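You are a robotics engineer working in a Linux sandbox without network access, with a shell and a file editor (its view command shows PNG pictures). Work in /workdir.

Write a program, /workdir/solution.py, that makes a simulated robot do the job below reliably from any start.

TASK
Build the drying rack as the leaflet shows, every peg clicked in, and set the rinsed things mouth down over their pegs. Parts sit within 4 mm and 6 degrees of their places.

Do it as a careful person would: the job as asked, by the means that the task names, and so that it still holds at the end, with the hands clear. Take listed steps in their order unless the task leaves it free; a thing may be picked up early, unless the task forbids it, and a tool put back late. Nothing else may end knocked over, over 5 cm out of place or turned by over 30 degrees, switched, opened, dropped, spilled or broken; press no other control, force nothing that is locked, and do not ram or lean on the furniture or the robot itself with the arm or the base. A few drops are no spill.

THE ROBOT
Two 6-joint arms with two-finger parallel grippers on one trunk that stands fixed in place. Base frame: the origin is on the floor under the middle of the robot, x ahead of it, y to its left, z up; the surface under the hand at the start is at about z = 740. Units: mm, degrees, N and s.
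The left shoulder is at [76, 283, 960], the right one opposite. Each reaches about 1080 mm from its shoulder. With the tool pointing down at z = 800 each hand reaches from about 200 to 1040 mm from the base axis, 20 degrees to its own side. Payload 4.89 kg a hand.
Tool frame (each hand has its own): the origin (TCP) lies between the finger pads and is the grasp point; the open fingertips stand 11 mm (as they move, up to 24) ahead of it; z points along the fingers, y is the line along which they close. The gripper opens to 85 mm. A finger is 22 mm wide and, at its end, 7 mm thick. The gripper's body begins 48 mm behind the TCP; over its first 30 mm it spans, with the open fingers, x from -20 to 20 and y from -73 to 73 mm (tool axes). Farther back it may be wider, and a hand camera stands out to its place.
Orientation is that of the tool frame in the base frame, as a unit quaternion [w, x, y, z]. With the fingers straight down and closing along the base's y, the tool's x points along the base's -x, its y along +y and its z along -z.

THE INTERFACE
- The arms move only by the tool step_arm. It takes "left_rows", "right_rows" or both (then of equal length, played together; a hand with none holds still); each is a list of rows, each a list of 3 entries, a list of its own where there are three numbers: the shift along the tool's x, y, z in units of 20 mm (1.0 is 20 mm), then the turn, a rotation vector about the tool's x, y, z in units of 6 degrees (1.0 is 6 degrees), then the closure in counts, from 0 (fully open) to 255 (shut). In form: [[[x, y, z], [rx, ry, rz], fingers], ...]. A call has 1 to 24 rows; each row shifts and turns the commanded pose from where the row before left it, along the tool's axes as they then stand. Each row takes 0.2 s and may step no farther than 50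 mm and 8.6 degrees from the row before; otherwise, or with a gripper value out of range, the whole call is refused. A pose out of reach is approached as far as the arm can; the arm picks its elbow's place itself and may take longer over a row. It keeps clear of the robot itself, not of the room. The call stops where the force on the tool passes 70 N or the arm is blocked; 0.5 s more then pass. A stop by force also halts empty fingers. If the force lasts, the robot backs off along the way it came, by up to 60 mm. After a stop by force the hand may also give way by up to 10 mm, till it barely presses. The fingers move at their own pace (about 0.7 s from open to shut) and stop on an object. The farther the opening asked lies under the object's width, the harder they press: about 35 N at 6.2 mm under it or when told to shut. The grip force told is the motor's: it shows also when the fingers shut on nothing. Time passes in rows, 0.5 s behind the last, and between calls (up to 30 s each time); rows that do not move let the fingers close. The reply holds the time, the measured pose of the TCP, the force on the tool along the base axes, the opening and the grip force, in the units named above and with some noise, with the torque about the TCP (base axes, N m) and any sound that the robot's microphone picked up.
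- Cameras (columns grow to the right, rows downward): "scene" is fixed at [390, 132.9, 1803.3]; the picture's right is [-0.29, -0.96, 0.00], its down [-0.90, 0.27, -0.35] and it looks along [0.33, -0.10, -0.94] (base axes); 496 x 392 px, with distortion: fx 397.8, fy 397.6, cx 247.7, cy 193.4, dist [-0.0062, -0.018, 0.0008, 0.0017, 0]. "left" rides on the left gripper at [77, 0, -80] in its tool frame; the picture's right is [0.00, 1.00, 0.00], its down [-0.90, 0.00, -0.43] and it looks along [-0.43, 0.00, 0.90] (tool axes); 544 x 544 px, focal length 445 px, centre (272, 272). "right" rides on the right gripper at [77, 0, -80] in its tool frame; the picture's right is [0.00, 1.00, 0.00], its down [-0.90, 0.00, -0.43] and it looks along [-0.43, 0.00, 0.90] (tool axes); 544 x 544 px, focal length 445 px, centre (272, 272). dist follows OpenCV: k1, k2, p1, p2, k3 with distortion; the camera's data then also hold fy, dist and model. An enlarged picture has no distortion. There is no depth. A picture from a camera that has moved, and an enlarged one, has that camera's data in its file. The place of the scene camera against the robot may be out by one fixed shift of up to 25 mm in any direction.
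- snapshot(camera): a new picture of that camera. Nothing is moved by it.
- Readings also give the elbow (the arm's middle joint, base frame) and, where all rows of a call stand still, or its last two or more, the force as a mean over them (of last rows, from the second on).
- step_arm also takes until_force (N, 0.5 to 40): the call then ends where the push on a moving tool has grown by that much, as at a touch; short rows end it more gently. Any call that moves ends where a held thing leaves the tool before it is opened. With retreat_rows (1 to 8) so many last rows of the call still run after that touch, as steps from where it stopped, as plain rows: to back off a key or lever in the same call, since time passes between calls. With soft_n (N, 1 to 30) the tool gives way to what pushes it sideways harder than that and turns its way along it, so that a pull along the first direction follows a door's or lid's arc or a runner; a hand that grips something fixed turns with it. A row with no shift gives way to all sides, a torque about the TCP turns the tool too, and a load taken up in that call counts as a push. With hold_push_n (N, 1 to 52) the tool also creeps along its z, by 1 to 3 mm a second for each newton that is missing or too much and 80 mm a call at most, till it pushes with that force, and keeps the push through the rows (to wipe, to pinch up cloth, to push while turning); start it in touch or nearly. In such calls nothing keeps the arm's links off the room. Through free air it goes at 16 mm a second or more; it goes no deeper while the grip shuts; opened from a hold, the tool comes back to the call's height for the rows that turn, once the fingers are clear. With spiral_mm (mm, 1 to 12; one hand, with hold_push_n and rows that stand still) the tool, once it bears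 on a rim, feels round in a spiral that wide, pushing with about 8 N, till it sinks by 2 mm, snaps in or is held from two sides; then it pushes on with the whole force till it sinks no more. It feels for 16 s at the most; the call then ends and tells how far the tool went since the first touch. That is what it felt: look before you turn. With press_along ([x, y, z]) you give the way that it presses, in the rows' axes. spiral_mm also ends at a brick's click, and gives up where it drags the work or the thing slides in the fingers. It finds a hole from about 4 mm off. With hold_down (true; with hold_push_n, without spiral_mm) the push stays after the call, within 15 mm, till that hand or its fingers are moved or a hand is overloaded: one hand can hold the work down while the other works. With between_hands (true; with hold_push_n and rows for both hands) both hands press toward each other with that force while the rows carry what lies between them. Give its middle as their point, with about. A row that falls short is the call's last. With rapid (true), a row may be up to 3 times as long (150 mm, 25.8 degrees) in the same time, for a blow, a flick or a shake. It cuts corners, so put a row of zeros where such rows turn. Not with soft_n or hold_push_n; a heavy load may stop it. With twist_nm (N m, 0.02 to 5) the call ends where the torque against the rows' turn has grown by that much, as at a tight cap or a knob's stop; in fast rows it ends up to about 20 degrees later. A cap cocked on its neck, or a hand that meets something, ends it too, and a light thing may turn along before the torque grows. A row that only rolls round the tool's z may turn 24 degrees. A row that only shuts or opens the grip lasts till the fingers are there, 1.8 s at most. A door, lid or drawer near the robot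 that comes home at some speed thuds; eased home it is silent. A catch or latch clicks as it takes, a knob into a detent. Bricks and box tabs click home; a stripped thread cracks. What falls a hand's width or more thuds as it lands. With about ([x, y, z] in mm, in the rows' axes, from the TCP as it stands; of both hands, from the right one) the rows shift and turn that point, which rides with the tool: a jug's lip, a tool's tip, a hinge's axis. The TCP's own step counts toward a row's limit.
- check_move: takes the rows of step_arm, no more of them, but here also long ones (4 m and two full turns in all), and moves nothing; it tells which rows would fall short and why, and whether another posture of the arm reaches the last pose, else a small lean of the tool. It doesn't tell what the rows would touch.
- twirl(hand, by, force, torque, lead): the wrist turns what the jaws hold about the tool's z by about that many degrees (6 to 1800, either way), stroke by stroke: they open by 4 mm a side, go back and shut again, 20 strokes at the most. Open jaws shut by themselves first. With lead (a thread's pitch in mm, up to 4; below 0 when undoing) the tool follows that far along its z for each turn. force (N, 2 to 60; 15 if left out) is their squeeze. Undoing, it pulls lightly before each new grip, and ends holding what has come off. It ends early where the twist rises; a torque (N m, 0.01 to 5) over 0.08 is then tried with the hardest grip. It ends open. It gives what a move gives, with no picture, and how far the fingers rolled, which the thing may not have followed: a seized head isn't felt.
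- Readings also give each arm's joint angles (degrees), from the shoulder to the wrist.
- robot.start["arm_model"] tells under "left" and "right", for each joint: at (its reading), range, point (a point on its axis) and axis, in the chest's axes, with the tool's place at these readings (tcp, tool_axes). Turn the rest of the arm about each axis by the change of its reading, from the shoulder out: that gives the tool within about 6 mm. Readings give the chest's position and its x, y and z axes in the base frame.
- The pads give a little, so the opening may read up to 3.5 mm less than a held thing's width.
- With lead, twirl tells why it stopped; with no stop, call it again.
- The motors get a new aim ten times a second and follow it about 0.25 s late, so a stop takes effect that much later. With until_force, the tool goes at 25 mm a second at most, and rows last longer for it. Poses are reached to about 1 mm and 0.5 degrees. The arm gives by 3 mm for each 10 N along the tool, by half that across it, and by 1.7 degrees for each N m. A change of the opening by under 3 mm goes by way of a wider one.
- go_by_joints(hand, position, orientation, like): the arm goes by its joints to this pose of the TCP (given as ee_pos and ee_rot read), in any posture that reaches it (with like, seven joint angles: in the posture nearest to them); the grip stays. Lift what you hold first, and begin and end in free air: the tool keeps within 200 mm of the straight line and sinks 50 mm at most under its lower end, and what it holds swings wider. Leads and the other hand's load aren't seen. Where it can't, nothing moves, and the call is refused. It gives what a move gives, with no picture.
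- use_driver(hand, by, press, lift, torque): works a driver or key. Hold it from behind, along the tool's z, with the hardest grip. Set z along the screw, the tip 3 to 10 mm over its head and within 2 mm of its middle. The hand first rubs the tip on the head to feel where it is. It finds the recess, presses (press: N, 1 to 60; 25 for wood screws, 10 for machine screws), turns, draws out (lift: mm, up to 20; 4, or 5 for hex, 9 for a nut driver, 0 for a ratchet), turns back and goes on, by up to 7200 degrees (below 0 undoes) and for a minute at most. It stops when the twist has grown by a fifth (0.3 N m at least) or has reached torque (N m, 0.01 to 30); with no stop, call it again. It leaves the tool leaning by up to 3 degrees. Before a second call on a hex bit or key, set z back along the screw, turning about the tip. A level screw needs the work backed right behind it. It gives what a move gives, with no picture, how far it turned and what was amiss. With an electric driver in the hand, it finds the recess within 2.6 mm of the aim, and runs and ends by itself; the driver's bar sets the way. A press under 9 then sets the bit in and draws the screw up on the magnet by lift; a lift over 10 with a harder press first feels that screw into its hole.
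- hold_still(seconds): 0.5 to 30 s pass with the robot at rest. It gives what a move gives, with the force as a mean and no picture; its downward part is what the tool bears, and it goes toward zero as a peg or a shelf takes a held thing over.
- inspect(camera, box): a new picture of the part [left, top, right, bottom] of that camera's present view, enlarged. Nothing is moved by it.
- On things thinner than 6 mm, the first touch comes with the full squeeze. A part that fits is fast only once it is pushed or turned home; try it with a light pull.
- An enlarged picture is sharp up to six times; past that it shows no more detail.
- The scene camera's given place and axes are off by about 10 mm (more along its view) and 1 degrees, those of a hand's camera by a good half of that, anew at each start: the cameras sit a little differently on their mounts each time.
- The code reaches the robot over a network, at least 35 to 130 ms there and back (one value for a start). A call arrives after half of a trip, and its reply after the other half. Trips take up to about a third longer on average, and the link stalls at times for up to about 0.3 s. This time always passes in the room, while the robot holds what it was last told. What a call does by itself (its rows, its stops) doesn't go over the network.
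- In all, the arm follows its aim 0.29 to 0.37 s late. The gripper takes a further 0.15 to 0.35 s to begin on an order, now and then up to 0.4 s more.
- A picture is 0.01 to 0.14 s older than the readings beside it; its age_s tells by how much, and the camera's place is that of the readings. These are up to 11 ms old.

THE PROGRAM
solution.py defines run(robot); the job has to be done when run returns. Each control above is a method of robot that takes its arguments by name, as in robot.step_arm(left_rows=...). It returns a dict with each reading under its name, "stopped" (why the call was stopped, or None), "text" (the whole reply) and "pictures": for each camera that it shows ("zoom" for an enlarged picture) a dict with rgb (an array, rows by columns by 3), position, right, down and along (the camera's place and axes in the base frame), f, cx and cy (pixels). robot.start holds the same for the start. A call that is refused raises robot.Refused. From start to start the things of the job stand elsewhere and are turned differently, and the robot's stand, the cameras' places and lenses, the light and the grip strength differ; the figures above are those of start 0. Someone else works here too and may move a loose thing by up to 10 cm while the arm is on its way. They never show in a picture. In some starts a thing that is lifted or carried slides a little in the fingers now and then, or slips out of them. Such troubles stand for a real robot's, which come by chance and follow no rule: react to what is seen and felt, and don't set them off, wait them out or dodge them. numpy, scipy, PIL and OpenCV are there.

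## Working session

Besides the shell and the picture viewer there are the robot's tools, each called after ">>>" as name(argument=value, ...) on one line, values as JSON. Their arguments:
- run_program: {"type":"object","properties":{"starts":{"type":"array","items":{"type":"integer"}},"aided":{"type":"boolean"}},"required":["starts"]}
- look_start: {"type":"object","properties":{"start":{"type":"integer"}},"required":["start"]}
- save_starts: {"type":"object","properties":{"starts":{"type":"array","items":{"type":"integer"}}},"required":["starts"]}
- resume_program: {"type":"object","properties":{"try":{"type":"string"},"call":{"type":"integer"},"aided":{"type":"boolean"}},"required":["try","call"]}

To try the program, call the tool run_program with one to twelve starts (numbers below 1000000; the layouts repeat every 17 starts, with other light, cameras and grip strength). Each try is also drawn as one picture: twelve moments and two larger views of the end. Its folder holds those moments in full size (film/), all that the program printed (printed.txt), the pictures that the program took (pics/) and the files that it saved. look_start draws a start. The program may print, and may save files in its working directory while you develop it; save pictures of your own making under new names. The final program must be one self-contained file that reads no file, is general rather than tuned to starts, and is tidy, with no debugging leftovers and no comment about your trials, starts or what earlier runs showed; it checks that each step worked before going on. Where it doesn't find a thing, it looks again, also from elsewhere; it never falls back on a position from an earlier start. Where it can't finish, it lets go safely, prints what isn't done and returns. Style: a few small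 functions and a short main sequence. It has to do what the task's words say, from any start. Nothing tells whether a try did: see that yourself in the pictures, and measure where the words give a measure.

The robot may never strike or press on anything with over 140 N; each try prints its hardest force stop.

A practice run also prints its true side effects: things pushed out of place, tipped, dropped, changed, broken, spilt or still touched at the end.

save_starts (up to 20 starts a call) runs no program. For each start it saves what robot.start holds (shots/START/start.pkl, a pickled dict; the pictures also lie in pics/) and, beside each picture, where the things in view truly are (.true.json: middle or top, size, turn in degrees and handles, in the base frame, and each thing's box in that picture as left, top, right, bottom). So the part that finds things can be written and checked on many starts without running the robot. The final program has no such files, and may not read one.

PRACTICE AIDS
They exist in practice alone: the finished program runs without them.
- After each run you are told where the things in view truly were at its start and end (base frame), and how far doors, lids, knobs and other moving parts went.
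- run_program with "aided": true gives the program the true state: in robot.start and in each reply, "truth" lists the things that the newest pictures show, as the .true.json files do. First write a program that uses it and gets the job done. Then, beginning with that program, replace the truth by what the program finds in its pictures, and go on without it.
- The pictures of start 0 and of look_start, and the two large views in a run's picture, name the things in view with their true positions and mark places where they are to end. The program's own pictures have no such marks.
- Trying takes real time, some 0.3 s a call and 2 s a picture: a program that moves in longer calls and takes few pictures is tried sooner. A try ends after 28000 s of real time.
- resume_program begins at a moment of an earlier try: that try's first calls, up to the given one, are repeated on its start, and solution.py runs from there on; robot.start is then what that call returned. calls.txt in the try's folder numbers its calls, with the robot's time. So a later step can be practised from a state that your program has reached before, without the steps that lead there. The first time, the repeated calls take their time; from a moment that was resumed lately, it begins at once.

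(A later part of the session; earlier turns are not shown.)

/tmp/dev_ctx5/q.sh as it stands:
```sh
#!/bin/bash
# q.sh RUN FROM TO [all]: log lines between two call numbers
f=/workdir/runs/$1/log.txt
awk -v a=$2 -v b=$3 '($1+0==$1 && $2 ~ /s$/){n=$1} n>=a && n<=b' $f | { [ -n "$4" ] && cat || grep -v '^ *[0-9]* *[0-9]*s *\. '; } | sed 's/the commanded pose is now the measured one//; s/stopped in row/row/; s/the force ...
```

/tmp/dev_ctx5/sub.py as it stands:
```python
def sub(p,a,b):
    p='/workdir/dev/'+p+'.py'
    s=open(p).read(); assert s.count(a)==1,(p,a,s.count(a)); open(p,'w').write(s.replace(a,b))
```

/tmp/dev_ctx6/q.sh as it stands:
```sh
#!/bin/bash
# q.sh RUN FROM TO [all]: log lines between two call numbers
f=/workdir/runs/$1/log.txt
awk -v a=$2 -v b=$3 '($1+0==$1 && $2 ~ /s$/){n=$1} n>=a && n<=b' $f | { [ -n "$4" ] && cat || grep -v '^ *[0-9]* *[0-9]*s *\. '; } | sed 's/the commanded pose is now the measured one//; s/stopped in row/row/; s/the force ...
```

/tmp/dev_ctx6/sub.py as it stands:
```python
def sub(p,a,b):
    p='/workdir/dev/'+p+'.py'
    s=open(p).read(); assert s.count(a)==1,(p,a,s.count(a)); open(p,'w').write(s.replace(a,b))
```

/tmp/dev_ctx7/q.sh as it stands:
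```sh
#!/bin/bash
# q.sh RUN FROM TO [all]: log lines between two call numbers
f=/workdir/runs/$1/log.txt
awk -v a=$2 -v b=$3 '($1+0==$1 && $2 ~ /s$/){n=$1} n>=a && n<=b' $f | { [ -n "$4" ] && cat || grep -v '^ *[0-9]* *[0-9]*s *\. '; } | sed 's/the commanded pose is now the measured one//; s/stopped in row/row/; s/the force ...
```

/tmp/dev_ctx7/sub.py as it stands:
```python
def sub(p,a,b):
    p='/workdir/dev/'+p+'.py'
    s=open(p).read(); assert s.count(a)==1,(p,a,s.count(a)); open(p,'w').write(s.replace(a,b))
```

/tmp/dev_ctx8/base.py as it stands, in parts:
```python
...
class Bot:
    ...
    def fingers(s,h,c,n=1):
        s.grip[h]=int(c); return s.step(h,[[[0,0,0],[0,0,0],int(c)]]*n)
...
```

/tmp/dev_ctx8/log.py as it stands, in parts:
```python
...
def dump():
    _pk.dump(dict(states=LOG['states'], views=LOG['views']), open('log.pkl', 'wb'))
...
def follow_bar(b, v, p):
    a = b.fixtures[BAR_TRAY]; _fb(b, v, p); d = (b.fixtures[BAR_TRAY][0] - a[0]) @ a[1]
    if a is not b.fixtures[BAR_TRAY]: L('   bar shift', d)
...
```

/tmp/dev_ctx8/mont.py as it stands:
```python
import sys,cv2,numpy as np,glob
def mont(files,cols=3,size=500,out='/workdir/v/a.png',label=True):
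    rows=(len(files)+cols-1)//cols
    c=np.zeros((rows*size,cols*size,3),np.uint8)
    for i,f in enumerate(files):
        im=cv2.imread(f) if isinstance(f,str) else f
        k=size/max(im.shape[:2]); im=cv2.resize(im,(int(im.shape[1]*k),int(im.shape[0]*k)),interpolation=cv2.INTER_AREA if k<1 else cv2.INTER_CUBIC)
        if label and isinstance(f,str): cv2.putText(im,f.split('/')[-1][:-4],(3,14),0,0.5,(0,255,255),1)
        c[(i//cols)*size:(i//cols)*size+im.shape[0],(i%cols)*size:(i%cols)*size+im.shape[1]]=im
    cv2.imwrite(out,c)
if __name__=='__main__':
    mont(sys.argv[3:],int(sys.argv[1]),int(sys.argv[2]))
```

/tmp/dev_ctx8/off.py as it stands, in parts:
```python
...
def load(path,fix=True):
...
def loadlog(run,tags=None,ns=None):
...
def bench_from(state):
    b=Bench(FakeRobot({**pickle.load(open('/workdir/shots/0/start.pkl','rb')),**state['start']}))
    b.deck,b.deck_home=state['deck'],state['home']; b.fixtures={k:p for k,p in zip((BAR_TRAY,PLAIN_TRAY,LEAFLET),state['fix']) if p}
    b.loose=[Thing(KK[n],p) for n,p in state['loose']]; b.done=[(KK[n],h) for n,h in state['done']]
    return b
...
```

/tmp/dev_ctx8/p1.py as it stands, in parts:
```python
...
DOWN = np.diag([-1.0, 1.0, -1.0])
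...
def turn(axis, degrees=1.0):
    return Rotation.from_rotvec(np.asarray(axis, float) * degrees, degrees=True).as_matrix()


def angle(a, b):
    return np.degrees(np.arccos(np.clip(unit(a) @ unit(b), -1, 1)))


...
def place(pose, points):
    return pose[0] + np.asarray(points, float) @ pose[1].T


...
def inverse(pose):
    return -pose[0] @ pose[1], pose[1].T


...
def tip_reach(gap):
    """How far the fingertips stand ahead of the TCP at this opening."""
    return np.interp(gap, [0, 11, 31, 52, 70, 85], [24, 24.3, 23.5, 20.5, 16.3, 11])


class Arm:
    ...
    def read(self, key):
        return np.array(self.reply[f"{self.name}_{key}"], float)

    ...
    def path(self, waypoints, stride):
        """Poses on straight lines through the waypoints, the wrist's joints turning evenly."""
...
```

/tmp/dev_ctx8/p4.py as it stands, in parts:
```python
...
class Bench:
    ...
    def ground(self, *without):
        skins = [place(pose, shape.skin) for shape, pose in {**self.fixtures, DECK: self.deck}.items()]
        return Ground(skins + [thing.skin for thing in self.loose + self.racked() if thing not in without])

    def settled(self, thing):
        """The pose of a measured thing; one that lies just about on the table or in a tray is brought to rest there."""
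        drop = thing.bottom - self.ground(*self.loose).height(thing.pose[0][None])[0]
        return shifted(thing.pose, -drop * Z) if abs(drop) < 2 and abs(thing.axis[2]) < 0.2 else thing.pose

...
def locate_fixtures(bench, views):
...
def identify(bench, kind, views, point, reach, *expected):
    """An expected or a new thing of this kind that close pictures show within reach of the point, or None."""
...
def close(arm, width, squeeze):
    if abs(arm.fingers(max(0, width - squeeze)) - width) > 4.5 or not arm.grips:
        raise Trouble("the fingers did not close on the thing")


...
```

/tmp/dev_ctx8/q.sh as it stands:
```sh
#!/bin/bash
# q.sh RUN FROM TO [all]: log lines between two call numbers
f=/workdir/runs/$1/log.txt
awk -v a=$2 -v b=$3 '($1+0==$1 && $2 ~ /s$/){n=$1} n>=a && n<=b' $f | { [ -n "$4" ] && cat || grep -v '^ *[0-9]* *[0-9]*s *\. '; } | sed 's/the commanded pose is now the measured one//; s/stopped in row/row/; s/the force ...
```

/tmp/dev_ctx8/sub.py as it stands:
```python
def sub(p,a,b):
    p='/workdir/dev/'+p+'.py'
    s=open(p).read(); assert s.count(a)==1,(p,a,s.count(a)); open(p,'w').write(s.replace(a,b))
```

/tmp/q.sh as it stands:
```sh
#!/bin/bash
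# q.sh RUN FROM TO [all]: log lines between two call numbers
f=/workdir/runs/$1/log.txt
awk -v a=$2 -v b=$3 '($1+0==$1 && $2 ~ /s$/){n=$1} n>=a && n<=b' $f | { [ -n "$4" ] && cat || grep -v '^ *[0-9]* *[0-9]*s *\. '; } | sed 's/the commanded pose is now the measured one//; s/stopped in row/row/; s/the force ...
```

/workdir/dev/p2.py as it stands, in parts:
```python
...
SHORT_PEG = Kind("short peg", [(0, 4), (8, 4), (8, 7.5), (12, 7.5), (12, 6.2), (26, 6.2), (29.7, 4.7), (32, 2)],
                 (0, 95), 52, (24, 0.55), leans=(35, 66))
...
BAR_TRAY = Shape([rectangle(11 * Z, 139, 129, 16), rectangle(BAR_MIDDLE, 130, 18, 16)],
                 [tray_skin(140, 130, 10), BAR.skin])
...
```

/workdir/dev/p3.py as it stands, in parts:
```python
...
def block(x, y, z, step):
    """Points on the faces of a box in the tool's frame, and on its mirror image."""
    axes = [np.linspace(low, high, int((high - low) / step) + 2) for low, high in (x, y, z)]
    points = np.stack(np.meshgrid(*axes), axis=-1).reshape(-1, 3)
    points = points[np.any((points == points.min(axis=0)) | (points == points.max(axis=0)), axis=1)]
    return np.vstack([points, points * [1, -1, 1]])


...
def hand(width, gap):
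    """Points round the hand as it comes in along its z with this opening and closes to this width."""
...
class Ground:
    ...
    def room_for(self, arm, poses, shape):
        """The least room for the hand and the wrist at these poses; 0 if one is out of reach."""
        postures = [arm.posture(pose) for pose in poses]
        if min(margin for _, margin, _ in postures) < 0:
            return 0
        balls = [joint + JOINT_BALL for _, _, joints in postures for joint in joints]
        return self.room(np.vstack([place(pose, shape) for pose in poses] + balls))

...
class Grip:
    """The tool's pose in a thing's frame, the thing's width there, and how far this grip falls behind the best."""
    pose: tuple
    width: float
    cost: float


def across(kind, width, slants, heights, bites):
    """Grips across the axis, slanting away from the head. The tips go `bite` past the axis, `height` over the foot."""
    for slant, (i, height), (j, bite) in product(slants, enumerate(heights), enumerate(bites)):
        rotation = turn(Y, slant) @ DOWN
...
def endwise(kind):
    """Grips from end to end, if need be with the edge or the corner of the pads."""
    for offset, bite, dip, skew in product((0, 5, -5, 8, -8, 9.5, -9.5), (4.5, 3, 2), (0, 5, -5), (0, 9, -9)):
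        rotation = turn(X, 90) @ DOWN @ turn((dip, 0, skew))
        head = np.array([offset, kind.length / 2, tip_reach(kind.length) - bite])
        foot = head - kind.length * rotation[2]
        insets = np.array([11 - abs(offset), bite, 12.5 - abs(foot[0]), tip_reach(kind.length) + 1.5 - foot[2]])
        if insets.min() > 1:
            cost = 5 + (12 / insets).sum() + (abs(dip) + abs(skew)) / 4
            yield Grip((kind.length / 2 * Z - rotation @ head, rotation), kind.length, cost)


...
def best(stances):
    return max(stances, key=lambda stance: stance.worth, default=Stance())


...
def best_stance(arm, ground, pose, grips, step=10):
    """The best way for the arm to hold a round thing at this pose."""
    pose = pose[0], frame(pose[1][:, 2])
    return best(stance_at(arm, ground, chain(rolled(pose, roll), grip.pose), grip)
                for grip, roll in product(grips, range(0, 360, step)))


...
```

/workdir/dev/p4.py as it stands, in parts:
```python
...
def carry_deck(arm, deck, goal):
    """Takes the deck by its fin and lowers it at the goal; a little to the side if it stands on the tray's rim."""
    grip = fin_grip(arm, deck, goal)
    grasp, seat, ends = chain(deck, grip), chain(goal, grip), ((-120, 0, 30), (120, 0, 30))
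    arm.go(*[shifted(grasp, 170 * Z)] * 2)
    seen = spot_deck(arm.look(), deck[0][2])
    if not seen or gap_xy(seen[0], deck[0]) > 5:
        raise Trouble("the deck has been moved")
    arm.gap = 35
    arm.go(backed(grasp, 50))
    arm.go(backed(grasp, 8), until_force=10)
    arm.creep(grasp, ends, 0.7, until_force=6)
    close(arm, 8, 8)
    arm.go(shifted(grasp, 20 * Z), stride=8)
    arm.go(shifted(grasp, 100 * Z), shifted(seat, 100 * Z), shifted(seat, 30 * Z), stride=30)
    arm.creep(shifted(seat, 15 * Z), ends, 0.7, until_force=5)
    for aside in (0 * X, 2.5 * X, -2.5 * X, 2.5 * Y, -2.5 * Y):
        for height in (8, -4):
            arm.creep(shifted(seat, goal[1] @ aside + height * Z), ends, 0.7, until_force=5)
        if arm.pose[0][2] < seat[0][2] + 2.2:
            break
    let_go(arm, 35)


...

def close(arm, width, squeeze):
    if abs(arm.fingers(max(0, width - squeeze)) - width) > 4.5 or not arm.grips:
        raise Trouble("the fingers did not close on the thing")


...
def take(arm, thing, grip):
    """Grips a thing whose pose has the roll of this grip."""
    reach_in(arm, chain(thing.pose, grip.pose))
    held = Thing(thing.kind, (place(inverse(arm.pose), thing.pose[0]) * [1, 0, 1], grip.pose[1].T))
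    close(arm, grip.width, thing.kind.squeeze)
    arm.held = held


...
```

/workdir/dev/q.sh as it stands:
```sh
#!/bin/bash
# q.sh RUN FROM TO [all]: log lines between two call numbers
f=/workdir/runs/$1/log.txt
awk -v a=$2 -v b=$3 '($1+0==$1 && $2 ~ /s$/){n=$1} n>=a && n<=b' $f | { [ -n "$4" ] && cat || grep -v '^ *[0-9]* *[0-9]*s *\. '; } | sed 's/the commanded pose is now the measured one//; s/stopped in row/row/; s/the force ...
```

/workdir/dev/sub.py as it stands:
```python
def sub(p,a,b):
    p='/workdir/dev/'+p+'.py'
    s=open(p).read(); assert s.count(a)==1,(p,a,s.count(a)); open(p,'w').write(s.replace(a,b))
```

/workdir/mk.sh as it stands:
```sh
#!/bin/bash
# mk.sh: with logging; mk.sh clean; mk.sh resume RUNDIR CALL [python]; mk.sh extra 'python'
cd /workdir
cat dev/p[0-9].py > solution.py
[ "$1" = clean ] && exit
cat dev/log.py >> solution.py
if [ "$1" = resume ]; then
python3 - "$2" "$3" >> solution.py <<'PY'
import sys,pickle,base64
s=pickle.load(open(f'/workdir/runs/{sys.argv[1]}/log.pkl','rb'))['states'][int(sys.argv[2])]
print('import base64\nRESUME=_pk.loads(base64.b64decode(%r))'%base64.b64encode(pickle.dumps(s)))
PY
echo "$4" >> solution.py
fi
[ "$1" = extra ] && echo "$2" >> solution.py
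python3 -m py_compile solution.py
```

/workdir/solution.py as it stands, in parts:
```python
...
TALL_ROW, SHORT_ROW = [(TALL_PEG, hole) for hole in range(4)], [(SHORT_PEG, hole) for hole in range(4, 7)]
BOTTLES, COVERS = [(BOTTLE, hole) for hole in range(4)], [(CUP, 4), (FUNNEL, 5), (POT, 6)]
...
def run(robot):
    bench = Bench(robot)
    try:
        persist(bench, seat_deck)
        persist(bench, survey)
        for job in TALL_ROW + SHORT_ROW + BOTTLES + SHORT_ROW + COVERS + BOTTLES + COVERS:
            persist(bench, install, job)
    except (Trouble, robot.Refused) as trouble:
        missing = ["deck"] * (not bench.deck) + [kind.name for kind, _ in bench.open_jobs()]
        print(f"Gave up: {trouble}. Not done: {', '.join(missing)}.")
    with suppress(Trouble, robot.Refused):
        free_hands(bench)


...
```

View /workdir/v/g.png

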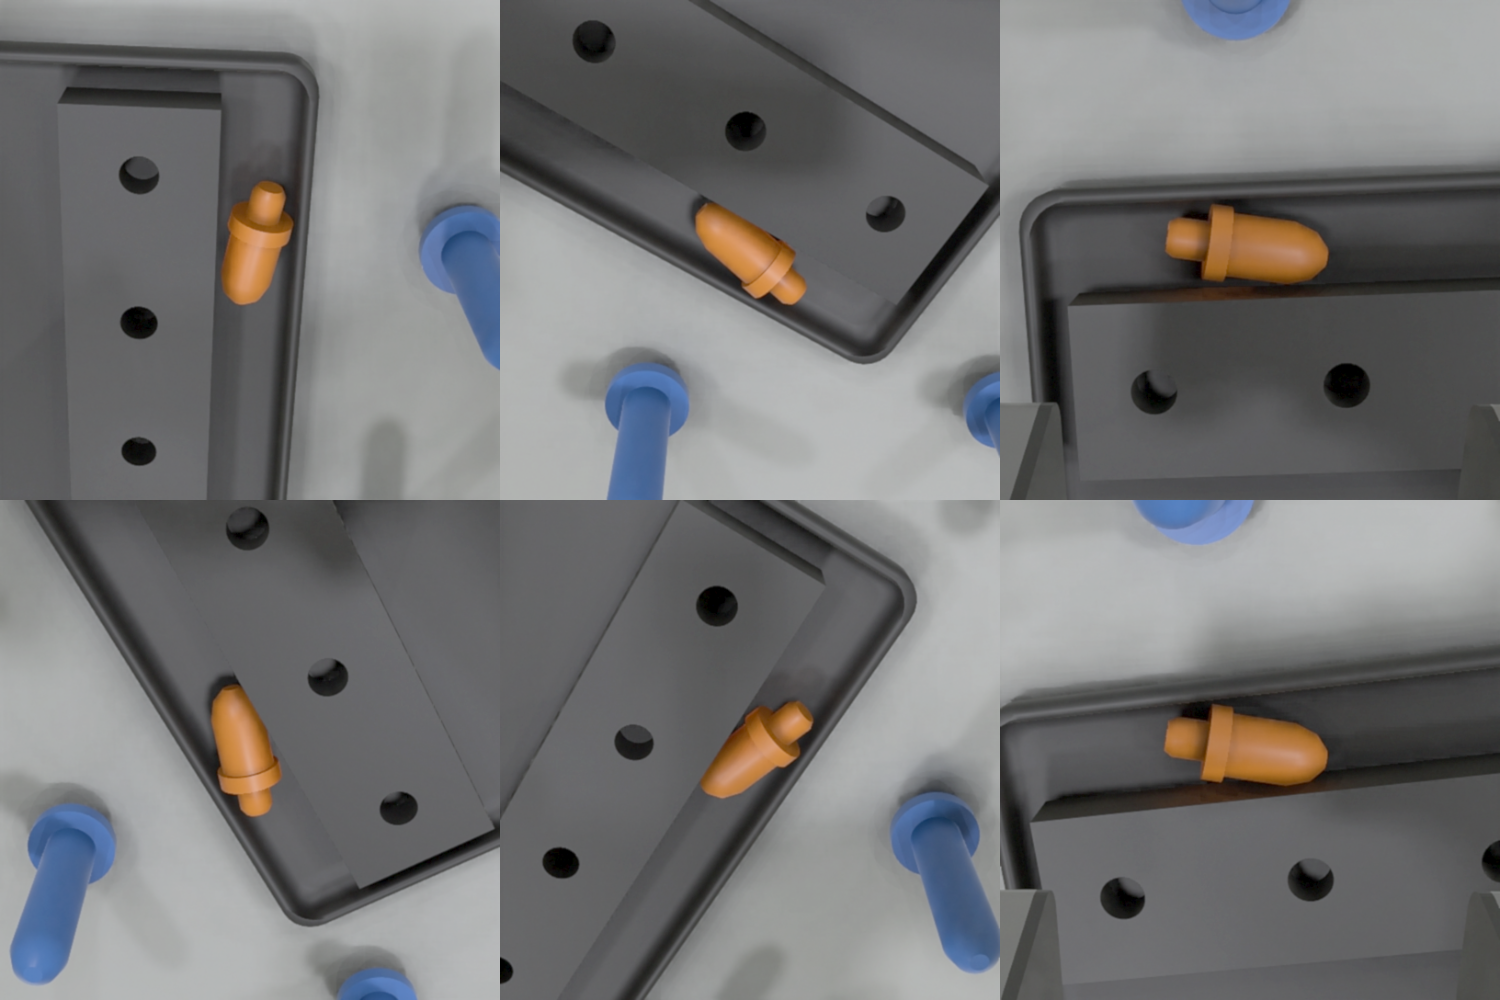

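```bash
cd /workdir; W=170 dev/q.sh 035_start95 182 194 all; for p in "112 178 190" "129 174 186" "146 183 195" "163 174 186"; do set -- $p; echo == $1; W=170 dev/q.sh 035_start$1 $2 $3 all | grep -v "rated\|plan $\|pick $"; done
```

```text
 182   328s     . left 18 {} [750.2 300.8 886.1] F [ 0.4  0.7 -0.4] gap 85.0
 183   328s      rated 1.02 short peg [766.1 319.7 751.4] tilt 95 err [ 0.1 -0.3  0.4] ttilt 95
 183   328s      bar shift [0.  1.2 0. ]
 183   328s   = short peg [766.1 319.7 751.2] tilt 95 err [ 0.1 -0.3  0.2] ttilt 95 rated 0.99 cpu 1.3
 183   328s  plan 
 183   328s   = left w-54 at [765.1 319.6 772.7] tilt 21 gap 50 cost 23 -> None cpu 10.0
 183   328s  pick 
 184   344s     . left 20 {} [737.9 324.2 847.3] F [ 0.4 -0.1 -0.5] gap 49.4
 185   344s      rated 1.27 short peg [766.1 319.8 754.2] tilt 95 err [ 0.1 -0.2  3.2] ttilt 95
 185   344s   take short peg [766.  319.9 751.1] tilt 95 err [-0.  -0.1  0.1] ttilt 95
 186   348s      . left 2 {'until_force': 8} [757.1 320.3 792.5] F [0.7 0.6 0.2] gap 49.4
 187   349s      . left 1 {'until_force': 4} [759.7 320.8 786.4] F [0.1 0.8 0.1] gap 49.4
 188   350s      . left 1 {'until_force': 4} [762.8 319.2 777.4] F [-0.5 -0.6 -0.5] gap 49.4
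 189   351s      . left 1 {'until_force': 4} [764.9 320.  772.5] F [-0.1 -0.3  0. ] gap 49.4
 190   352s      . left 1 {} [764.9 320.  772.7] F [ 0.1 -0.3  1.6] gap 32.3
 190   352s    = left held [-6.8  0.  20.3] ax [-9.  56.6 -0. ] short peg [766.1 320.4 751.4] tilt 95 err [-0.9  0.4 -0.6] ttilt 92 gap 32.3 cpu 0.0
 191   354s    . left 4 {} [764.8 320.3 802.7] F [-0.7 -0.6  0.1] gap 32.3
 191   354s  put_down 
 192   360s     > left {} [515.8  95.3 888.8] F [-1.1  0.4 -0.6] gap 21.3 | heard: thud
 193   361s     > left {} [515.3  95.3 888.9] F [-0.4  0.7  0.6] gap 21.3 | row 1 (left hand): the held thing left the tool; 
 193   361s   !! put_down row 1 (left hand): the held thing left the tool; 
 193   361s  free_hands 
 193   361s   let_go 
 194   362s      . left 1 {} [515.5  95.4 889. ] F [-0.5 -0.2 -0.1] gap 35.1
== 112
 178   320s     . left 18 {} [743.  310.6 885.3] F [ 0.2  0.7 -0.3] gap 84.9
 179   320s      bar shift [0.  0.2 0. ]
 179   320s   = left w-55 at [766.8 318.7 773.6] tilt 16 gap 50 cost 26 -> None cpu 10.2
 180   337s     . left 22 {} [746.6 319.9 850.8] F [ 0.7 -0.2 -0.1] gap 49.3
 181   337s   take short peg [766.1 319.5 751.2] tilt 94 err [ 0.1 -0.5  0.2] ttilt 95
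 182   340s      . left 2 {'until_force': 8} [760.4 319.6 794.1] F [-0.4  0.5 -0.5] gap 49.3
 183   341s      . left 1 {'until_force': 4} [763.6 319.2 787.7] F [-0.3  0.6 -0.1] gap 49.3
 184   342s      . left 1 {'until_force': 4} [761.8 319.4 787.6] F [-0.4 -1.1  0.5] gap 49.3
 185   343s      . left 1 {'until_force': 4} [763.1 319.4 788.7] F [ 0.6 -0.3 -0.1] gap 49.3
 186   344s      . left 1 {'until_force': 4} [766.  318.9 780.2] F [ 0.9 -0.7  0.5] gap 49.3
 187   345s      . left 1 {'until_force': 4} [766.5 317.9 773.7] F [-0.1 -0.1 -0.5] gap 49.3
 188   346s      . left 1 {'until_force': 4} [767.2 318.8 773.6] F [ 0.7 -0.6 -0.3] gap 49.3
 189   348s      . left 1 {} [767.1 318.7 774. ] F [-0.5 -0.5  0.5] gap 32.4
 189   348s    = left held [-7.3  0.  21.2] ax [-9.  56.6 -0. ] short peg [766.  319.6 751.6] tilt 94 err [-1.   0.6 -0.4] ttilt 94 gap 32.4 cpu 0.0
 190   349s    . left 4 {} [767.  318.7 803.2] F [0.4 0.6 0. ] gap 32.4
 190   349s  put_down 
== 129
 174   295s     . left 18 {} [744.2 310.7 886.5] F [ 0.4  0.8 -0.6] gap 84.5
 175   295s      bar shift [0. 0. 0.]
 175   295s   = left w-55 at [767.7 318.5 773.7] tilt 15 gap 50 cost 26 -> None cpu 10.0
 176   312s     . left 23 {} [747.2 321.3 849.5] F [ 0.4 -0.1 -0.2] gap 49.5
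 177   312s   take short peg [766.9 319.3 751.2] tilt 94 err [ 0.9 -0.7  0.2] ttilt 95
 178   315s      . left 2 {'until_force': 8} [762.7 319.1 794. ] F [0.1 0.  0.2] gap 49.5
 179   316s      . left 1 {'until_force': 4} [763.7 319.1 788.9] F [ 0.1 -0.4  0.8] gap 49.5
 180   317s      . left 1 {'until_force': 4} [765.9 318.7 780.3] F [-0.1  0.5  0.3] gap 49.5
 181   318s      . left 1 {'until_force': 4} [766.9 318.2 772.9] F [0.3 0.  0.2] gap 49.5
 182   319s      . left 1 {'until_force': 4} [767.6 319.3 774.1] F [ 0.4 -0.2  0.6] gap 49.5
 183   320s      . left 1 {'until_force': 4} [767.6 319.  773.8] F [0.1 0.2 0.3] gap 49.5
 184   322s      . left 1 {'until_force': 4} [767.7 317.8 772.4] F [-0.5 -0.7  0.3] gap 49.5
 185   323s      . left 1 {} [767.7 317.4 774.1] F [ 0.  -0.4  2.8] gap 32.3
 185   323s    = left held [-6.8 -0.  20.2] ax [-9.  56.6 -0. ] short peg [766.8 318.2 752.9] tilt 94 err [0.8 0.2 1.9] ttilt 95 gap 32.3 cpu 0.0
 186   324s    . left 4 {} [768.  318.4 802.8] F [-0.1  0.5 -0.6] gap 32.3
 186   324s  put_down 
== 146
 183   328s     . left 18 {} [763.2 296.1 886.9] F [-0.3  0.  -0.5] gap 85.1
 184   328s      bar shift [ 0.  -0.3  0. ]
 184   328s   = left w-56 at [766.6 319.1 773.6] tilt 19 gap 50 cost 26 -> None cpu 8.9
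 185   342s     . left 16 {} [742.2 319.3 848.8] F [ 0.  -0.6 -0.4] gap 49.9
 186   342s   take short peg [766.9 319.7 751.1] tilt 95 err [ 0.9 -0.3  0.1] ttilt 95
 187   346s      . left 2 {'until_force': 8} [759.9 320.7 793.4] F [-0.3  0.  -0.7] gap 49.9
 188   347s      . left 1 {'until_force': 4} [761.9 319.5 787.9] F [-0.2 -0.3  0.6] gap 49.9
 189   348s      . left 1 {'until_force': 4} [764.7 319.1 779.7] F [-0.8 -0.4  0.6] gap 49.9
 190   349s      . left 1 {'until_force': 4} [766.1 318.9 773.7] F [-0.5  0.5 -0.5] gap 49.9
 191   350s      . left 1 {'until_force': 4} [765.7 319.1 773.5] F [ 0.5  0.1 -0.1] gap 49.9
 192   351s      . left 1 {'until_force': 4} [767.4 318.9 773.4] F [-0.3 -0.3 -0.3] gap 49.9
 193   352s      . left 1 {'until_force': 4} [766.3 319.2 773.4] F [ 0.8  0.  -0.5] gap 49.9
 194   353s      . left 1 {} [766.3 319.1 773.6] F [ 0.1 -0.8  1.4] gap 32.4
 194   353s    = left held [-6.6  0.  21.3] ax [-9.  56.6 -0. ] short peg [766.9 319.7 751.3] tilt 95 err [-0.1 -0.3 -0.7] ttilt 90 gap 32.4 cpu 0.0
 195   355s    . left 4 {} [766.3 319.4 803.2] F [ 0.8 -0.4 -0.7] gap 32.4
 195   355s  put_down 
== 163
 174   302s     . left 18 {} [743.9 308.9 884.2] F [-0.9  0.3 -0.3] gap 85.1
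 175   302s      bar shift [-0.   0.5  0. ]
 175   302s   = left w-58 at [765.  319.2 772.7] tilt 21 gap 42 cost 23 -> None cpu 9.7
 176   319s     . left 24 {} [736.  323.9 847.5] F [ 0.   1.3 -0.6] gap 41.9
 177   319s   take short peg [765.9 319.4 751.2] tilt 95 err [-0.1 -0.6  0.2] ttilt 95
 178   323s      . left 2 {'until_force': 8} [757.5 321.  792. ] F [ 0.2  0.6 -0.3] gap 41.9
 179   324s      . left 1 {'until_force': 4} [759.4 319.9 786.7] F [ 0.2  0.2 -0.4] gap 41.9
 180   325s      . left 1 {'until_force': 4} [762.4 319.  777.8] F [-0.3 -0.1  0. ] gap 41.9
 181   326s      . left 1 {'until_force': 4} [764.3 320.2 773.1] F [0.1 0.6 0.1] gap 41.9
 182   327s      . left 1 {'until_force': 4} [765.5 318.8 772.7] F [ 0.  -0.5  1.1] gap 41.9
 183   328s      . left 1 {'until_force': 4} [764.2 319.6 772.7] F [-0.1  0.5 -0.2] gap 41.9
 184   329s      . left 1 {'until_force': 4} [765.2 319.9 772.8] F [-0.7  0.4  1. ] gap 41.9
 185   330s      . left 1 {} [765.1 319.8 773. ] F [ 0.3 -0.3  1.2] gap 32.4
 185   330s    = left held [-7.1  0.  20.4] ax [-9.  56.6 -0. ] short peg [766.  320.2 751.4] tilt 95 err [0.  0.2 0.4] ttilt 95 gap 32.4 cpu 0.0
 186   332s    . left 4 {} [765.4 319.  802.2] F [ 0.5 -1.   0.1] gap 32.4
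 186   332s  put_down 
```

```bash
cd /workdir; cat > /tmp/d.py <<'EOF'
exec(open('/workdir/dev/off.py').read())
import pickle,os,sys
if not os.path.exists('/tmp/trap.pkl'):
    V,S=loadlog('035_start78',tags=('examine','survey')); st=S[173]; cases=[]
    for lo,a,c in ((190,241,243),(268,319,321),(348,399,401),(427,478,480),(503,554,556),(574,625,627)):
        b=bench_from(st); sv=[V[k] for k in sorted(V) if lo<=k<a and V[k].tag=='survey']
        locate_fixtures(b,sv); views=[V[a],V[c]]
        t=max((t for t in b.loose if t.kind is SHORT_PEG),key=lambda t:t.pose[0][1]); f=identify(b,SHORT_PEG,views,t.pose[0],18,t)
        follow_bar(b,views,f.pose[0]); cases.append((a,st,b.settled(f),b.fixtures[BAR_TRAY]))
    pickle.dump(cases,open('/tmp/trap.pkl','wb'))
cases=pickle.load(open('/tmp/trap.pkl','rb'))+pickle.load(open('/tmp/groove.pkl','rb'))[2:6]
def endwise(kind):
    for offset, bite, dip, skew in product(OFFS, (4.5, 3, 2), (0, 5, -5), SKEWS):
        rotation = turn(X, 90) @ DOWN @ turn((dip, 0, skew))
        head = np.array([offset, kind.length / 2, tip_reach(kind.length) - bite])
        foot = head - kind.length * rotation[2]
        insets = np.array([11 - abs(offset)+EXTRA, bite, 12.5 - abs(foot[0]), tip_reach(kind.length) + 1.5 - foot[2]])
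        if insets.min() > 1:
            cost = 5 + (12 / insets).sum() + (abs(dip) + abs(skew)) / 4
            yield Grip((kind.length / 2 * Z - rotation @ head, rotation), kind.length, cost)
exec(sys.argv[1])
G=list(endwise(SHORT_PEG)); print(len(G))
for run,st,pose,P in cases:
    b=bench_from(st); t=max((t for t in b.loose if t.kind is SHORT_PEG),key=lambda t:t.pose[0][1]); t.pose=pose; b.fixtures[BAR_TRAY]=P
    g=b.ground(t); res=[]
    for grip in G:
        s=best_stance(b.arms[0],g,t.pose,[grip],3)
        if s.worth>-np.inf: res.append(s)
    print(run,len(res),place(inverse(P),t.ends).ravel())
    for s in sorted(res,key=lambda s:-s.worth)[:1]:
        loc=place(inverse(s.pose),t.ends)
        h=place(inverse(P),place(s.pose,np.vstack([block((-11,11),(16,s.gap/2+7.5),(5,23.4),.5)])))
        low=h[h[:,2]<18]; 
        print(f"   w{s.worth:.0f} cost {s.grip.cost:.0f} gap {s.gap} room {g.room_for(b.arms[0],[s.pose],hand(s.grip.width,s.gap))} tilt {angle(s.pose[1][:,2],-Z):.0f}",'ends',loc.ravel(),'bar gap',(low[:,1].min()-108).round(1),'rim gap',(h[(h[:,1]>127)&(h[:,1]<130)][:,2].min(initial=99)-12).round(1))
EOF
time python3 /tmp/d.py "OFFS=(0,5,-5,8,-8,9.5,-9.5);SKEWS=(0,9,-9);EXTRA=0"; time python3 /tmp/d.py "OFFS=(0,5,-5,8,-8,9.5,-9.5,10.7,-10.7);SKEWS=(0,9,-9,17,-17);EXTRA=0.8"
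```

```text
136
241 8 [-100.65  121.51   12.43  -70.1   112.36    9.89]
   w-100 cost 23 gap 50 room 1 tilt 10 ends [ -4.49 -15.61  20.36  -9.5   16.    20.36] bar gap -1.0 rim gap -3.2
319 6 [-100.66  121.45   12.45  -70.1   112.33    9.85]
   w-100 cost 23 gap 50 room 1 tilt 10 ends [ -4.49 -15.61  20.36  -9.5   16.    20.36] bar gap -1.0 rim gap -3.2
399 2 [-100.31  122.15   12.4   -70.15  111.77    9.93]
   w-108 cost 23 gap 37 room 1 tilt 10 ends [ -4.49 -15.61  20.36  -9.5   16.    20.36] bar gap -1.0 rim gap -2.7
478 5 [-100.7   121.47   12.46  -70.15  112.31    9.83]
   w-99 cost 23 gap 50 room 1 tilt 10 ends [ -4.49 -15.61  20.36  -9.5   16.    20.36] bar gap -1.0 rim gap -3.3
554 3 [-100.43  121.27   12.33  -70.    111.64   10.07]
   w-109 cost 23 gap 37 room 1 tilt 10 ends [ -4.49 -15.61  20.36  -9.5   16.    20.36] bar gap -0.7 rim gap -2.6
625 3 [-101.45  122.38   12.54  -71.12  112.58    9.69]
   w-102 cost 21 gap 42 room 1 tilt 16 ends [ -4.49 -15.61  18.86  -9.5   16.    18.86] bar gap -1.4 rim gap -3.0
034_start78 25 [-110.01  120.36   12.21  -78.7   114.04   10.29]
   w-65 cost 26 gap 37 room 3 tilt 15 ends [ -4.49 -15.61  21.36  -9.5   16.    21.36] bar gap 1.9 rim gap -0.3
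034_start95 22 [-110.02  120.35   12.29  -78.71  114.11   10.15]
   w-53 cost 23 gap 50 room 3 tilt 18 ends [ -4.49 -15.61  20.36  -9.5   16.    20.36] bar gap 1.1 rim gap -0.8
034_start112 24 [-109.81  120.28   12.35  -78.46  114.27   10.02]
   w-55 cost 26 gap 50 room 3 tilt 16 ends [ -4.49 -15.61  21.36  -9.5   16.    21.36] bar gap 1.8 rim gap -0.9
034_start129 25 [-109.8   120.06   12.29  -78.42  114.19   10.14]
   w-53 cost 23 gap 50 room 3 tilt 18 ends [ -4.49 -15.61  20.36  -9.5   16.    20.36] bar gap 1.4 rim gap -0.9
248
241 36 [-100.65  121.51   12.43  -70.1   112.36    9.89]
   w-61 cost 31 gap 50 room 3 tilt 16 ends [ -1.34 -14.6   21.36 -10.7   16.    21.36] bar gap 1.7 rim gap -0.1
319 33 [-100.66  121.45   12.45  -70.1   112.33    9.85]
   w-91 cost 31 gap 50 room 2 tilt 16 ends [ -1.34 -14.6   21.36 -10.7   16.    21.36] bar gap 1.7 rim gap -0.1
399 19 [-100.31  122.15   12.4   -70.15  111.77    9.93]
   w-90 cost 31 gap 50 room 2 tilt 16 ends [ -1.34 -14.6   21.36 -10.7   16.    21.36] bar gap 0.5 rim gap -0.5
478 31 [-100.7   121.47   12.46  -70.15  112.31    9.83]
   w-85 cost 25 gap 50 room 2 tilt 13 ends [ -0.14 -14.6   21.36  -9.5   16.    21.36] bar gap 0.8 rim gap -1.2
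554 21 [-100.43  121.27   12.33  -70.    111.64   10.07]
   w-64 cost 31 gap 42 room 3 tilt 13 ends [ -1.34 -14.6   21.36 -10.7   16.    21.36] bar gap 1.4 rim gap -0.6
625 26 [-101.45  122.38   12.54  -71.12  112.58    9.69]
   w-88 cost 25 gap 42 room 2 tilt 13 ends [ -0.14 -14.6   21.36  -9.5   16.    21.36] bar gap 0.8 rim gap -1.3
034_start78 39 [-110.01  120.36   12.21  -78.7   114.04   10.29]
   w-41 cost 29 gap 50 room 4 tilt 15 ends [ -5.69 -15.61  21.36 -10.7   16.    21.36] bar gap 2.7 rim gap -0.3
034_start95 36 [-110.02  120.35   12.29  -78.71  114.11   10.15]
   w-41 cost 29 gap 50 room 4 tilt 15 ends [ -5.69 -15.61  21.36 -10.7   16.    21.36] bar gap 2.8 rim gap -0.6
034_start112 38 [-109.81  120.28   12.35  -78.46  114.27   10.02]
   w-42 cost 29 gap 50 room 4 tilt 18 ends [ -5.69 -15.61  21.36 -10.7   16.    21.36] bar gap 2.5 rim gap -0.0
034_start129 39 [-109.8   120.06   12.29  -78.42  114.19   10.14]
   w-46 cost 29 gap 42 room 4 tilt 15 ends [ -5.69 -15.61  21.36 -10.7   16.    21.36] bar gap 3.3 rim gap -0.6
real	2m51.745s
user	2m50.465s
sys	0m4.819s

real	1m31.227s
user	1m28.264s
sys	0m0.769s
```

```bash
cd /workdir; python3 - <<'EOF'
exec(open('dev/sub.py').read())
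sub('p3','''    for offset, bite, dip, skew in product((0, 5, -5, 8, -8, 9.5, -9.5), (4.5, 3, 2), (0, 5, -5), (0, 9, -9)):
''','''    offsets, skews = (0, 5, -5, 8, -8, 9.5, -9.5), (0, 9, -9, 17, -17)
    for offset, skew, bite, dip in product(offsets, skews, (4.5, 3, 2), (0, 5, -5)):
''')
sub('p3','''head, rotation), kind.length, cost)''','''head, rotation), kind.length, cost, leeway=9)''')
sub('p3','''    """The tool's pose in a thing's frame, the thing's width there, and how far this grip falls behind the best."""
    pose: tuple
    width: float
    cost: float
''','''    """The tool's pose in a thing's frame, the thing's width there, and how far this grip falls behind the best.

    leeway: by how much the opening may differ from that width once the fingers have closed.
    """
    pose: tuple
    width: float
    cost: float
    leeway: float = 4.5
''')
sub('p4','''def close(arm, width, squeeze):
    if abs(arm.fingers(max(0, width - squeeze)) - width) > 4.5 or not arm.grips:''','''def close(arm, width, squeeze, leeway):
    if abs(arm.fingers(max(0, width - squeeze)) - width) > leeway or not arm.grips:''')
sub('p4','close(arm, 8, 8)','close(arm, 8, 8, 4.5)')
sub('p4','close(arm, grip.width, thing.kind.squeeze)','close(arm, grip.width, thing.kind.squeeze, grip.leeway)')
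EOF
sed -n 186,193p runs/035_start78/calls.txt | cut -c1-150; ./mk.sh resume 035_start78 173 "ONLY=[6]"
```

```text
186 321.2 s step_arm
187 322.6 s step_arm
188 323.9 s step_arm
189 329.5 s step_arm
190 332.0 s step_arm
191 336.1 s step_arm
192 336.1 s snapshot
193 338.3 s step_arm
```

>>> resume_program(try="035_start78", call=190, aided=true)

```text
start 78: the program ran to its end; ended at 503 s after 92 calls; force stops 0; side effects: none; picture: runs/036_start78/film.png
truly, at the start (base frame, mm): drip tray middle [615.0, -88.0, 748.0], turned -90.0 degrees; peg deck middle [540.0, 278.0, 765.0], turned -21.0 degrees; rinsed bottle middle [821.0, -372.0, 780.0], turned -140.0 degrees; rinsed bottle middle [722.0, -409.0, 784.0], turned -94.0 degrees; rinsed bottle middle [517.0, -557.0, 780.0], turned 8.0 degrees; rinsed bottle middle [839.0, -446.0, 780.0], turned -155.0 degrees; measuring cup middle [636.0, -321.0, 765.0], turned -97.0 degrees; yellow funnel middle [395.0, -200.0, 768.0], turned -97.0 degrees; lens pot middle [478.0, -88.0, 758.0], turned 62.0 degrees; tall peg middle [817.0, 311.0, 771.0], turned 16.0 degrees; tall peg middle [784.0, 400.0, 771.0], turned 60.0 degrees; tall peg middle [489.0, 87.0, 771.0], turned 157.0 degrees; tall peg middle [789.0, 210.0, 771.0], turned -12.0 degrees; short peg middle [844.0, 228.0, 756.0], turned -130.0 degrees; short peg middle [572.0, 95.0, 756.0], turned -144.0 degrees; short peg middle [766.0, 320.0, 751.0], turned -176.0 degrees
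truly, at the end (base frame, mm): drip tray middle [615.0, -88.0, 748.0], turned -90.0 degrees; peg deck middle [613.0, -88.0, 763.0], turned -90.0 degrees; rinsed bottle middle [821.0, -372.0, 780.0], turned -140.0 degrees; rinsed bottle middle [722.0, -409.0, 784.0], turned -94.0 degrees; rinsed bottle middle [517.0, -557.0, 780.0], turned 8.0 degrees; rinsed bottle middle [839.0, -446.0, 780.0], turned -155.0 degrees; measuring cup middle [636.0, -321.0, 765.0], turned -97.0 degrees; yellow funnel middle [395.0, -200.0, 768.0], turned -97.0 degrees; lens pot middle [478.0, -88.0, 758.0], turned 62.0 degrees; tall peg middle [817.0, 311.0, 771.0], turned 16.0 degrees; tall peg middle [489.0, 87.0, 771.0], turned 157.0 degrees; tall peg middle [789.0, 210.0, 771.0], turned -12.0 degrees; short peg middle [573.0, -89.0, 768.0], turned 150.0 degrees; short peg middle [573.0, -9.0, 768.0], turned -154.0 degrees; short peg middle [573.0, -168.0, 768.0], turned -21.0 degrees; job tray middle [635.0, -363.0, 746.0], turned -81.0 degrees
```

```bash
cd /workdir; W=170 dev/q.sh 036_start78 173 205 all
```

```text
 173     0s persist seat_deck ()
 173     0s persist survey ()
 173     0s persist install ('tall peg', 0)
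 173     0s persist install ('tall peg', 1)
 173     0s persist install ('tall peg', 2)
 173     0s persist install ('tall peg', 3)
 173     0s persist install ('short peg', 4)
 173     0s persist install ('short peg', 5)
 173     0s persist install ('short peg', 6)
 173     0s  examine short peg [765.2 319.6 753. ]
 174   336s     . left 14 {} [741.6 305.9 884.2] F [ 0.  -0.5 -0.9] gap 85.1
 176   340s     . left 18 {} [768.  346.5 886.5] F [-0.4  0.8  0.2] gap 85.1
 177   340s      rated 0.79 short peg [765.1 316.5 751.5] tilt 94 err [-0.9 -0.5  0.5] ttilt 95
 177   340s      bar shift [0.  2.2 0. ]
 177   340s   = short peg [765.1 316.5 751.2] tilt 94 err [-0.9 -0.5  0.2] ttilt 95 rated 0.76 cpu 1.5
 177   340s  plan 
 177   340s   = left w-87 at [765.3 317.2 773.1] tilt 13 gap 50 cost 28 -> None cpu 12.3
 177   340s  pick 
 178   360s     . left 24 {} [754.9 329.4 884.9] F [ 0.1 -0.5  0.1] gap 49.6
 179   363s     . left 13 {} [747.5 321.3 851.1] F [-0.1 -0.5 -0.1] gap 49.6
 180   363s      rated 1.19 short peg [765.5 317.3 754. ] tilt 96 err [-0.5  0.3  3. ] ttilt 95
 180   363s   take short peg [765.  317.1 751.1] tilt 96 err [-1.   0.1  0.1] ttilt 95
 181   367s      . left 2 {'until_force': 8} [762.6 316.3 793.4] F [ 0.2 -0.3  0. ] gap 49.6
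 182   368s      . left 1 {'until_force': 4} [760.1 317.2 787.9] F [-0.5 -0.1 -0.2] gap 49.6
 183   369s      . left 1 {'until_force': 4} [761.  317.3 787.7] F [0.3 0.5 0.8] gap 49.6
 184   370s      > left {'until_force': 4} [763.5 316.9 781.8] F [0.  0.5 1. ] gap 50.5 | row 1 (left hand): touch; the commanded pose now lies on the row's line, as far 
 185   371s      . left 1 {'until_force': 4} [762.5 317.9 788. ] F [-0.5 -0.3  0.1] gap 50.5
 186   372s      . left 1 {'until_force': 4} [762.2 316.4 788.2] F [-0.3 -0.3 -0.2] gap 49.8
 187   373s      . left 1 {'until_force': 4} [763.5 317.1 788.5] F [ 0.4 -0.8  0.1] gap 49.8
 188   374s      . left 1 {'until_force': 4} [762.4 316.7 787.5] F [-0.2  0.5 -0.1] gap 49.8
 189   375s      . left 1 {'until_force': 4} [764.6 316.7 778.9] F [ 0.2  0.4 -0.6] gap 49.8
 190   376s      . left 1 {'until_force': 4} [767.  317.1 773.1] F [-0.4 -0.8  0.1] gap 49.8
 191   377s      . left 1 {'until_force': 4} [765.9 317.3 773.5] F [-0.6 -1.1  0.2] gap 50.5
 192   378s      . left 1 {'until_force': 4} [765.8 315.9 772.6] F [ 0.   0.7 -0.1] gap 49.6
 193   378s      . left 1 {'until_force': 4} [766.7 316.4 773.5] F [0.7 0.1 0.5] gap 49.6
 194   380s      . left 1 {} [766.6 316.3 774. ] F [-0.8 -0.2  2.1] gap 32.1
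 194   380s    = left held [-7.   0.  21.3] ax [-16.8  54.8  -0. ] short peg [765.  317.3 751.7] tilt 96 err [-2.   0.3 -1.3] ttilt 89 gap 32.1 cpu 0.1
 195   381s    . left 4 {} [767.  317.6 803.9] F [ 0.  -0.2  0. ] gap 32.1
 195   381s  put_down 
 196   387s     . left 24 {} [506.6  84.9 890. ] F [-0.9  0.7  0.2] gap 32.1
 197   390s     . left 11 {} [414.9   3.7 798.2] F [-0.2 -0.1  0.8] gap 32.1
 198   391s     . left 1 {'until_force': 2.5} [415.5   4.5 789.7] F [-0.6 -0.5  0.1] gap 32.1
 199   392s     . left 1 {'until_force': 2.5} [415.1   4.5 780.4] F [-0.5 -1.1  0.2] gap 32.1
 200   393s     . left 1 {'until_force': 2.5} [415.4   4.3 771.5] F [-0.3  0.2  0. ] gap 32.1
 201   394s     > left {'until_force': 2.5} [414.9   5.1 768.4] F [0.4 0.6 0.6] gap 32.1 | row 1 (left hand): touch; the commanded pose now lies on the row's line, as far
 201   394s   let_go 
 202   396s      . left 1 {} [414.8   5.1 768.4] F [-0.1 -0.6  0. ] gap 49.6
 203   397s      . left 2 {} [416.    5.4 780.2] F [-0.2  0.5  0.3] gap 49.6
 204   398s      . left 3 {} [419.8  10.2 848.6] F [0.3 0.1 0.1] gap 49.6
 204   398s  examine short peg [419.7   0.6 747. ]
 205   400s     . left 5 {} [397.5   8.1 879.5] F [0.2 0.  0.4] gap 85.2
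```

```bash
cd /workdir; python3 - <<'EOF'
exec(open('dev/sub.py').read())
sub('p4','''        for job in TALL_ROW + SHORT_ROW + BOTTLES + SHORT_ROW + COVERS + BOTTLES + COVERS:
''','''        # A row that comes up a second time is looked over again, as the hands have since worked close to it.
        for job in TALL_ROW + SHORT_ROW + BOTTLES + SHORT_ROW + COVERS + BOTTLES + COVERS:
''')
EOF
./mk.sh clean; python3 -m py_compile solution.py && echo ok; awk 'length>120' solution.py; python3 -m pyflakes solution.py 2>&1 | head; grep -n -i "truth\|open(\|pickle\|debug\|trial\b\|start [0-9]" solution.py; wc -l solution.py; md5sum solution.py; cp solution.py /tmp/solution_v1.py; cat dev/score.py
```

```text
ok
python3.13: No module named pyflakes
1520 solution.py
ac6a0030cc825ac361a87dec73966910  solution.py
"true offsets of the racked things, from the last truth of each in a logged, aided run"
import sys,glob,pickle,numpy as np
H={'tall peg':[(-90,44),(-30,44),(30,44),(90,44)],'rinsed bottle':[(-90,44),(-30,44),(30,44),(90,44)],'short peg':[(-80,-40),(0,-40),(80,-40)],'measuring cup':[(-80,-40)],'yellow funnel':[(0,-40)],'lens pot':[(80,-40)]}
ZZ={'tall peg':783,'rinsed bottle':804,'short peg':768,'measuring cup':781,'yellow funnel':788,'lens pot':778}
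for d in sorted(glob.glob(f'/workdir/runs/{sys.argv[1]}*')):
    L=pickle.load(open(d+'/log.pkl','rb')); st=L['states'][max(L['states'])]
    if st['deck'] is None: print(d,'no deck'); continue
    yaw=np.degrees(np.arctan2(st['deck'][1][1,0],st['deck'][1][0,0])); res={}; deck=None
    for v in L['views']:
        deck=next((t for t in v['truth'] if t['name']=='peg deck'),deck)
        if deck is None: continue
        a=np.radians(yaw); R=np.array([[np.cos(a),-np.sin(a)],[np.sin(a),np.cos(a)]])
        for t in v['truth']:
            for i,h in enumerate(H.get(t['name'],[])):
                off=np.linalg.norm(np.array(t['centre'][:2])-deck['centre'][:2]-R@h)
                if off<20 and t['centre'][2]<ZZ[t['name']]+30: res[t['name'],i]=(off,t['centre'][2]-ZZ[t['name']],min(t['tilt'],180-t['tilt']))
    print(d.split('/')[-1],len(res),' '.join(f"{k[0].split()[-1][:1].upper() if 'peg' not in k[0] else k[0][0]}{o:.1f}"+(f"z{z:.0f}" if abs(z)>.5 else '')+(f"/{t:.0f}°" if t>2 else '') for k,(o,z,t) in sorted(res.items(),key=lambda kv:(list(H).index(kv[0][0]),kv[0][1]))))
```

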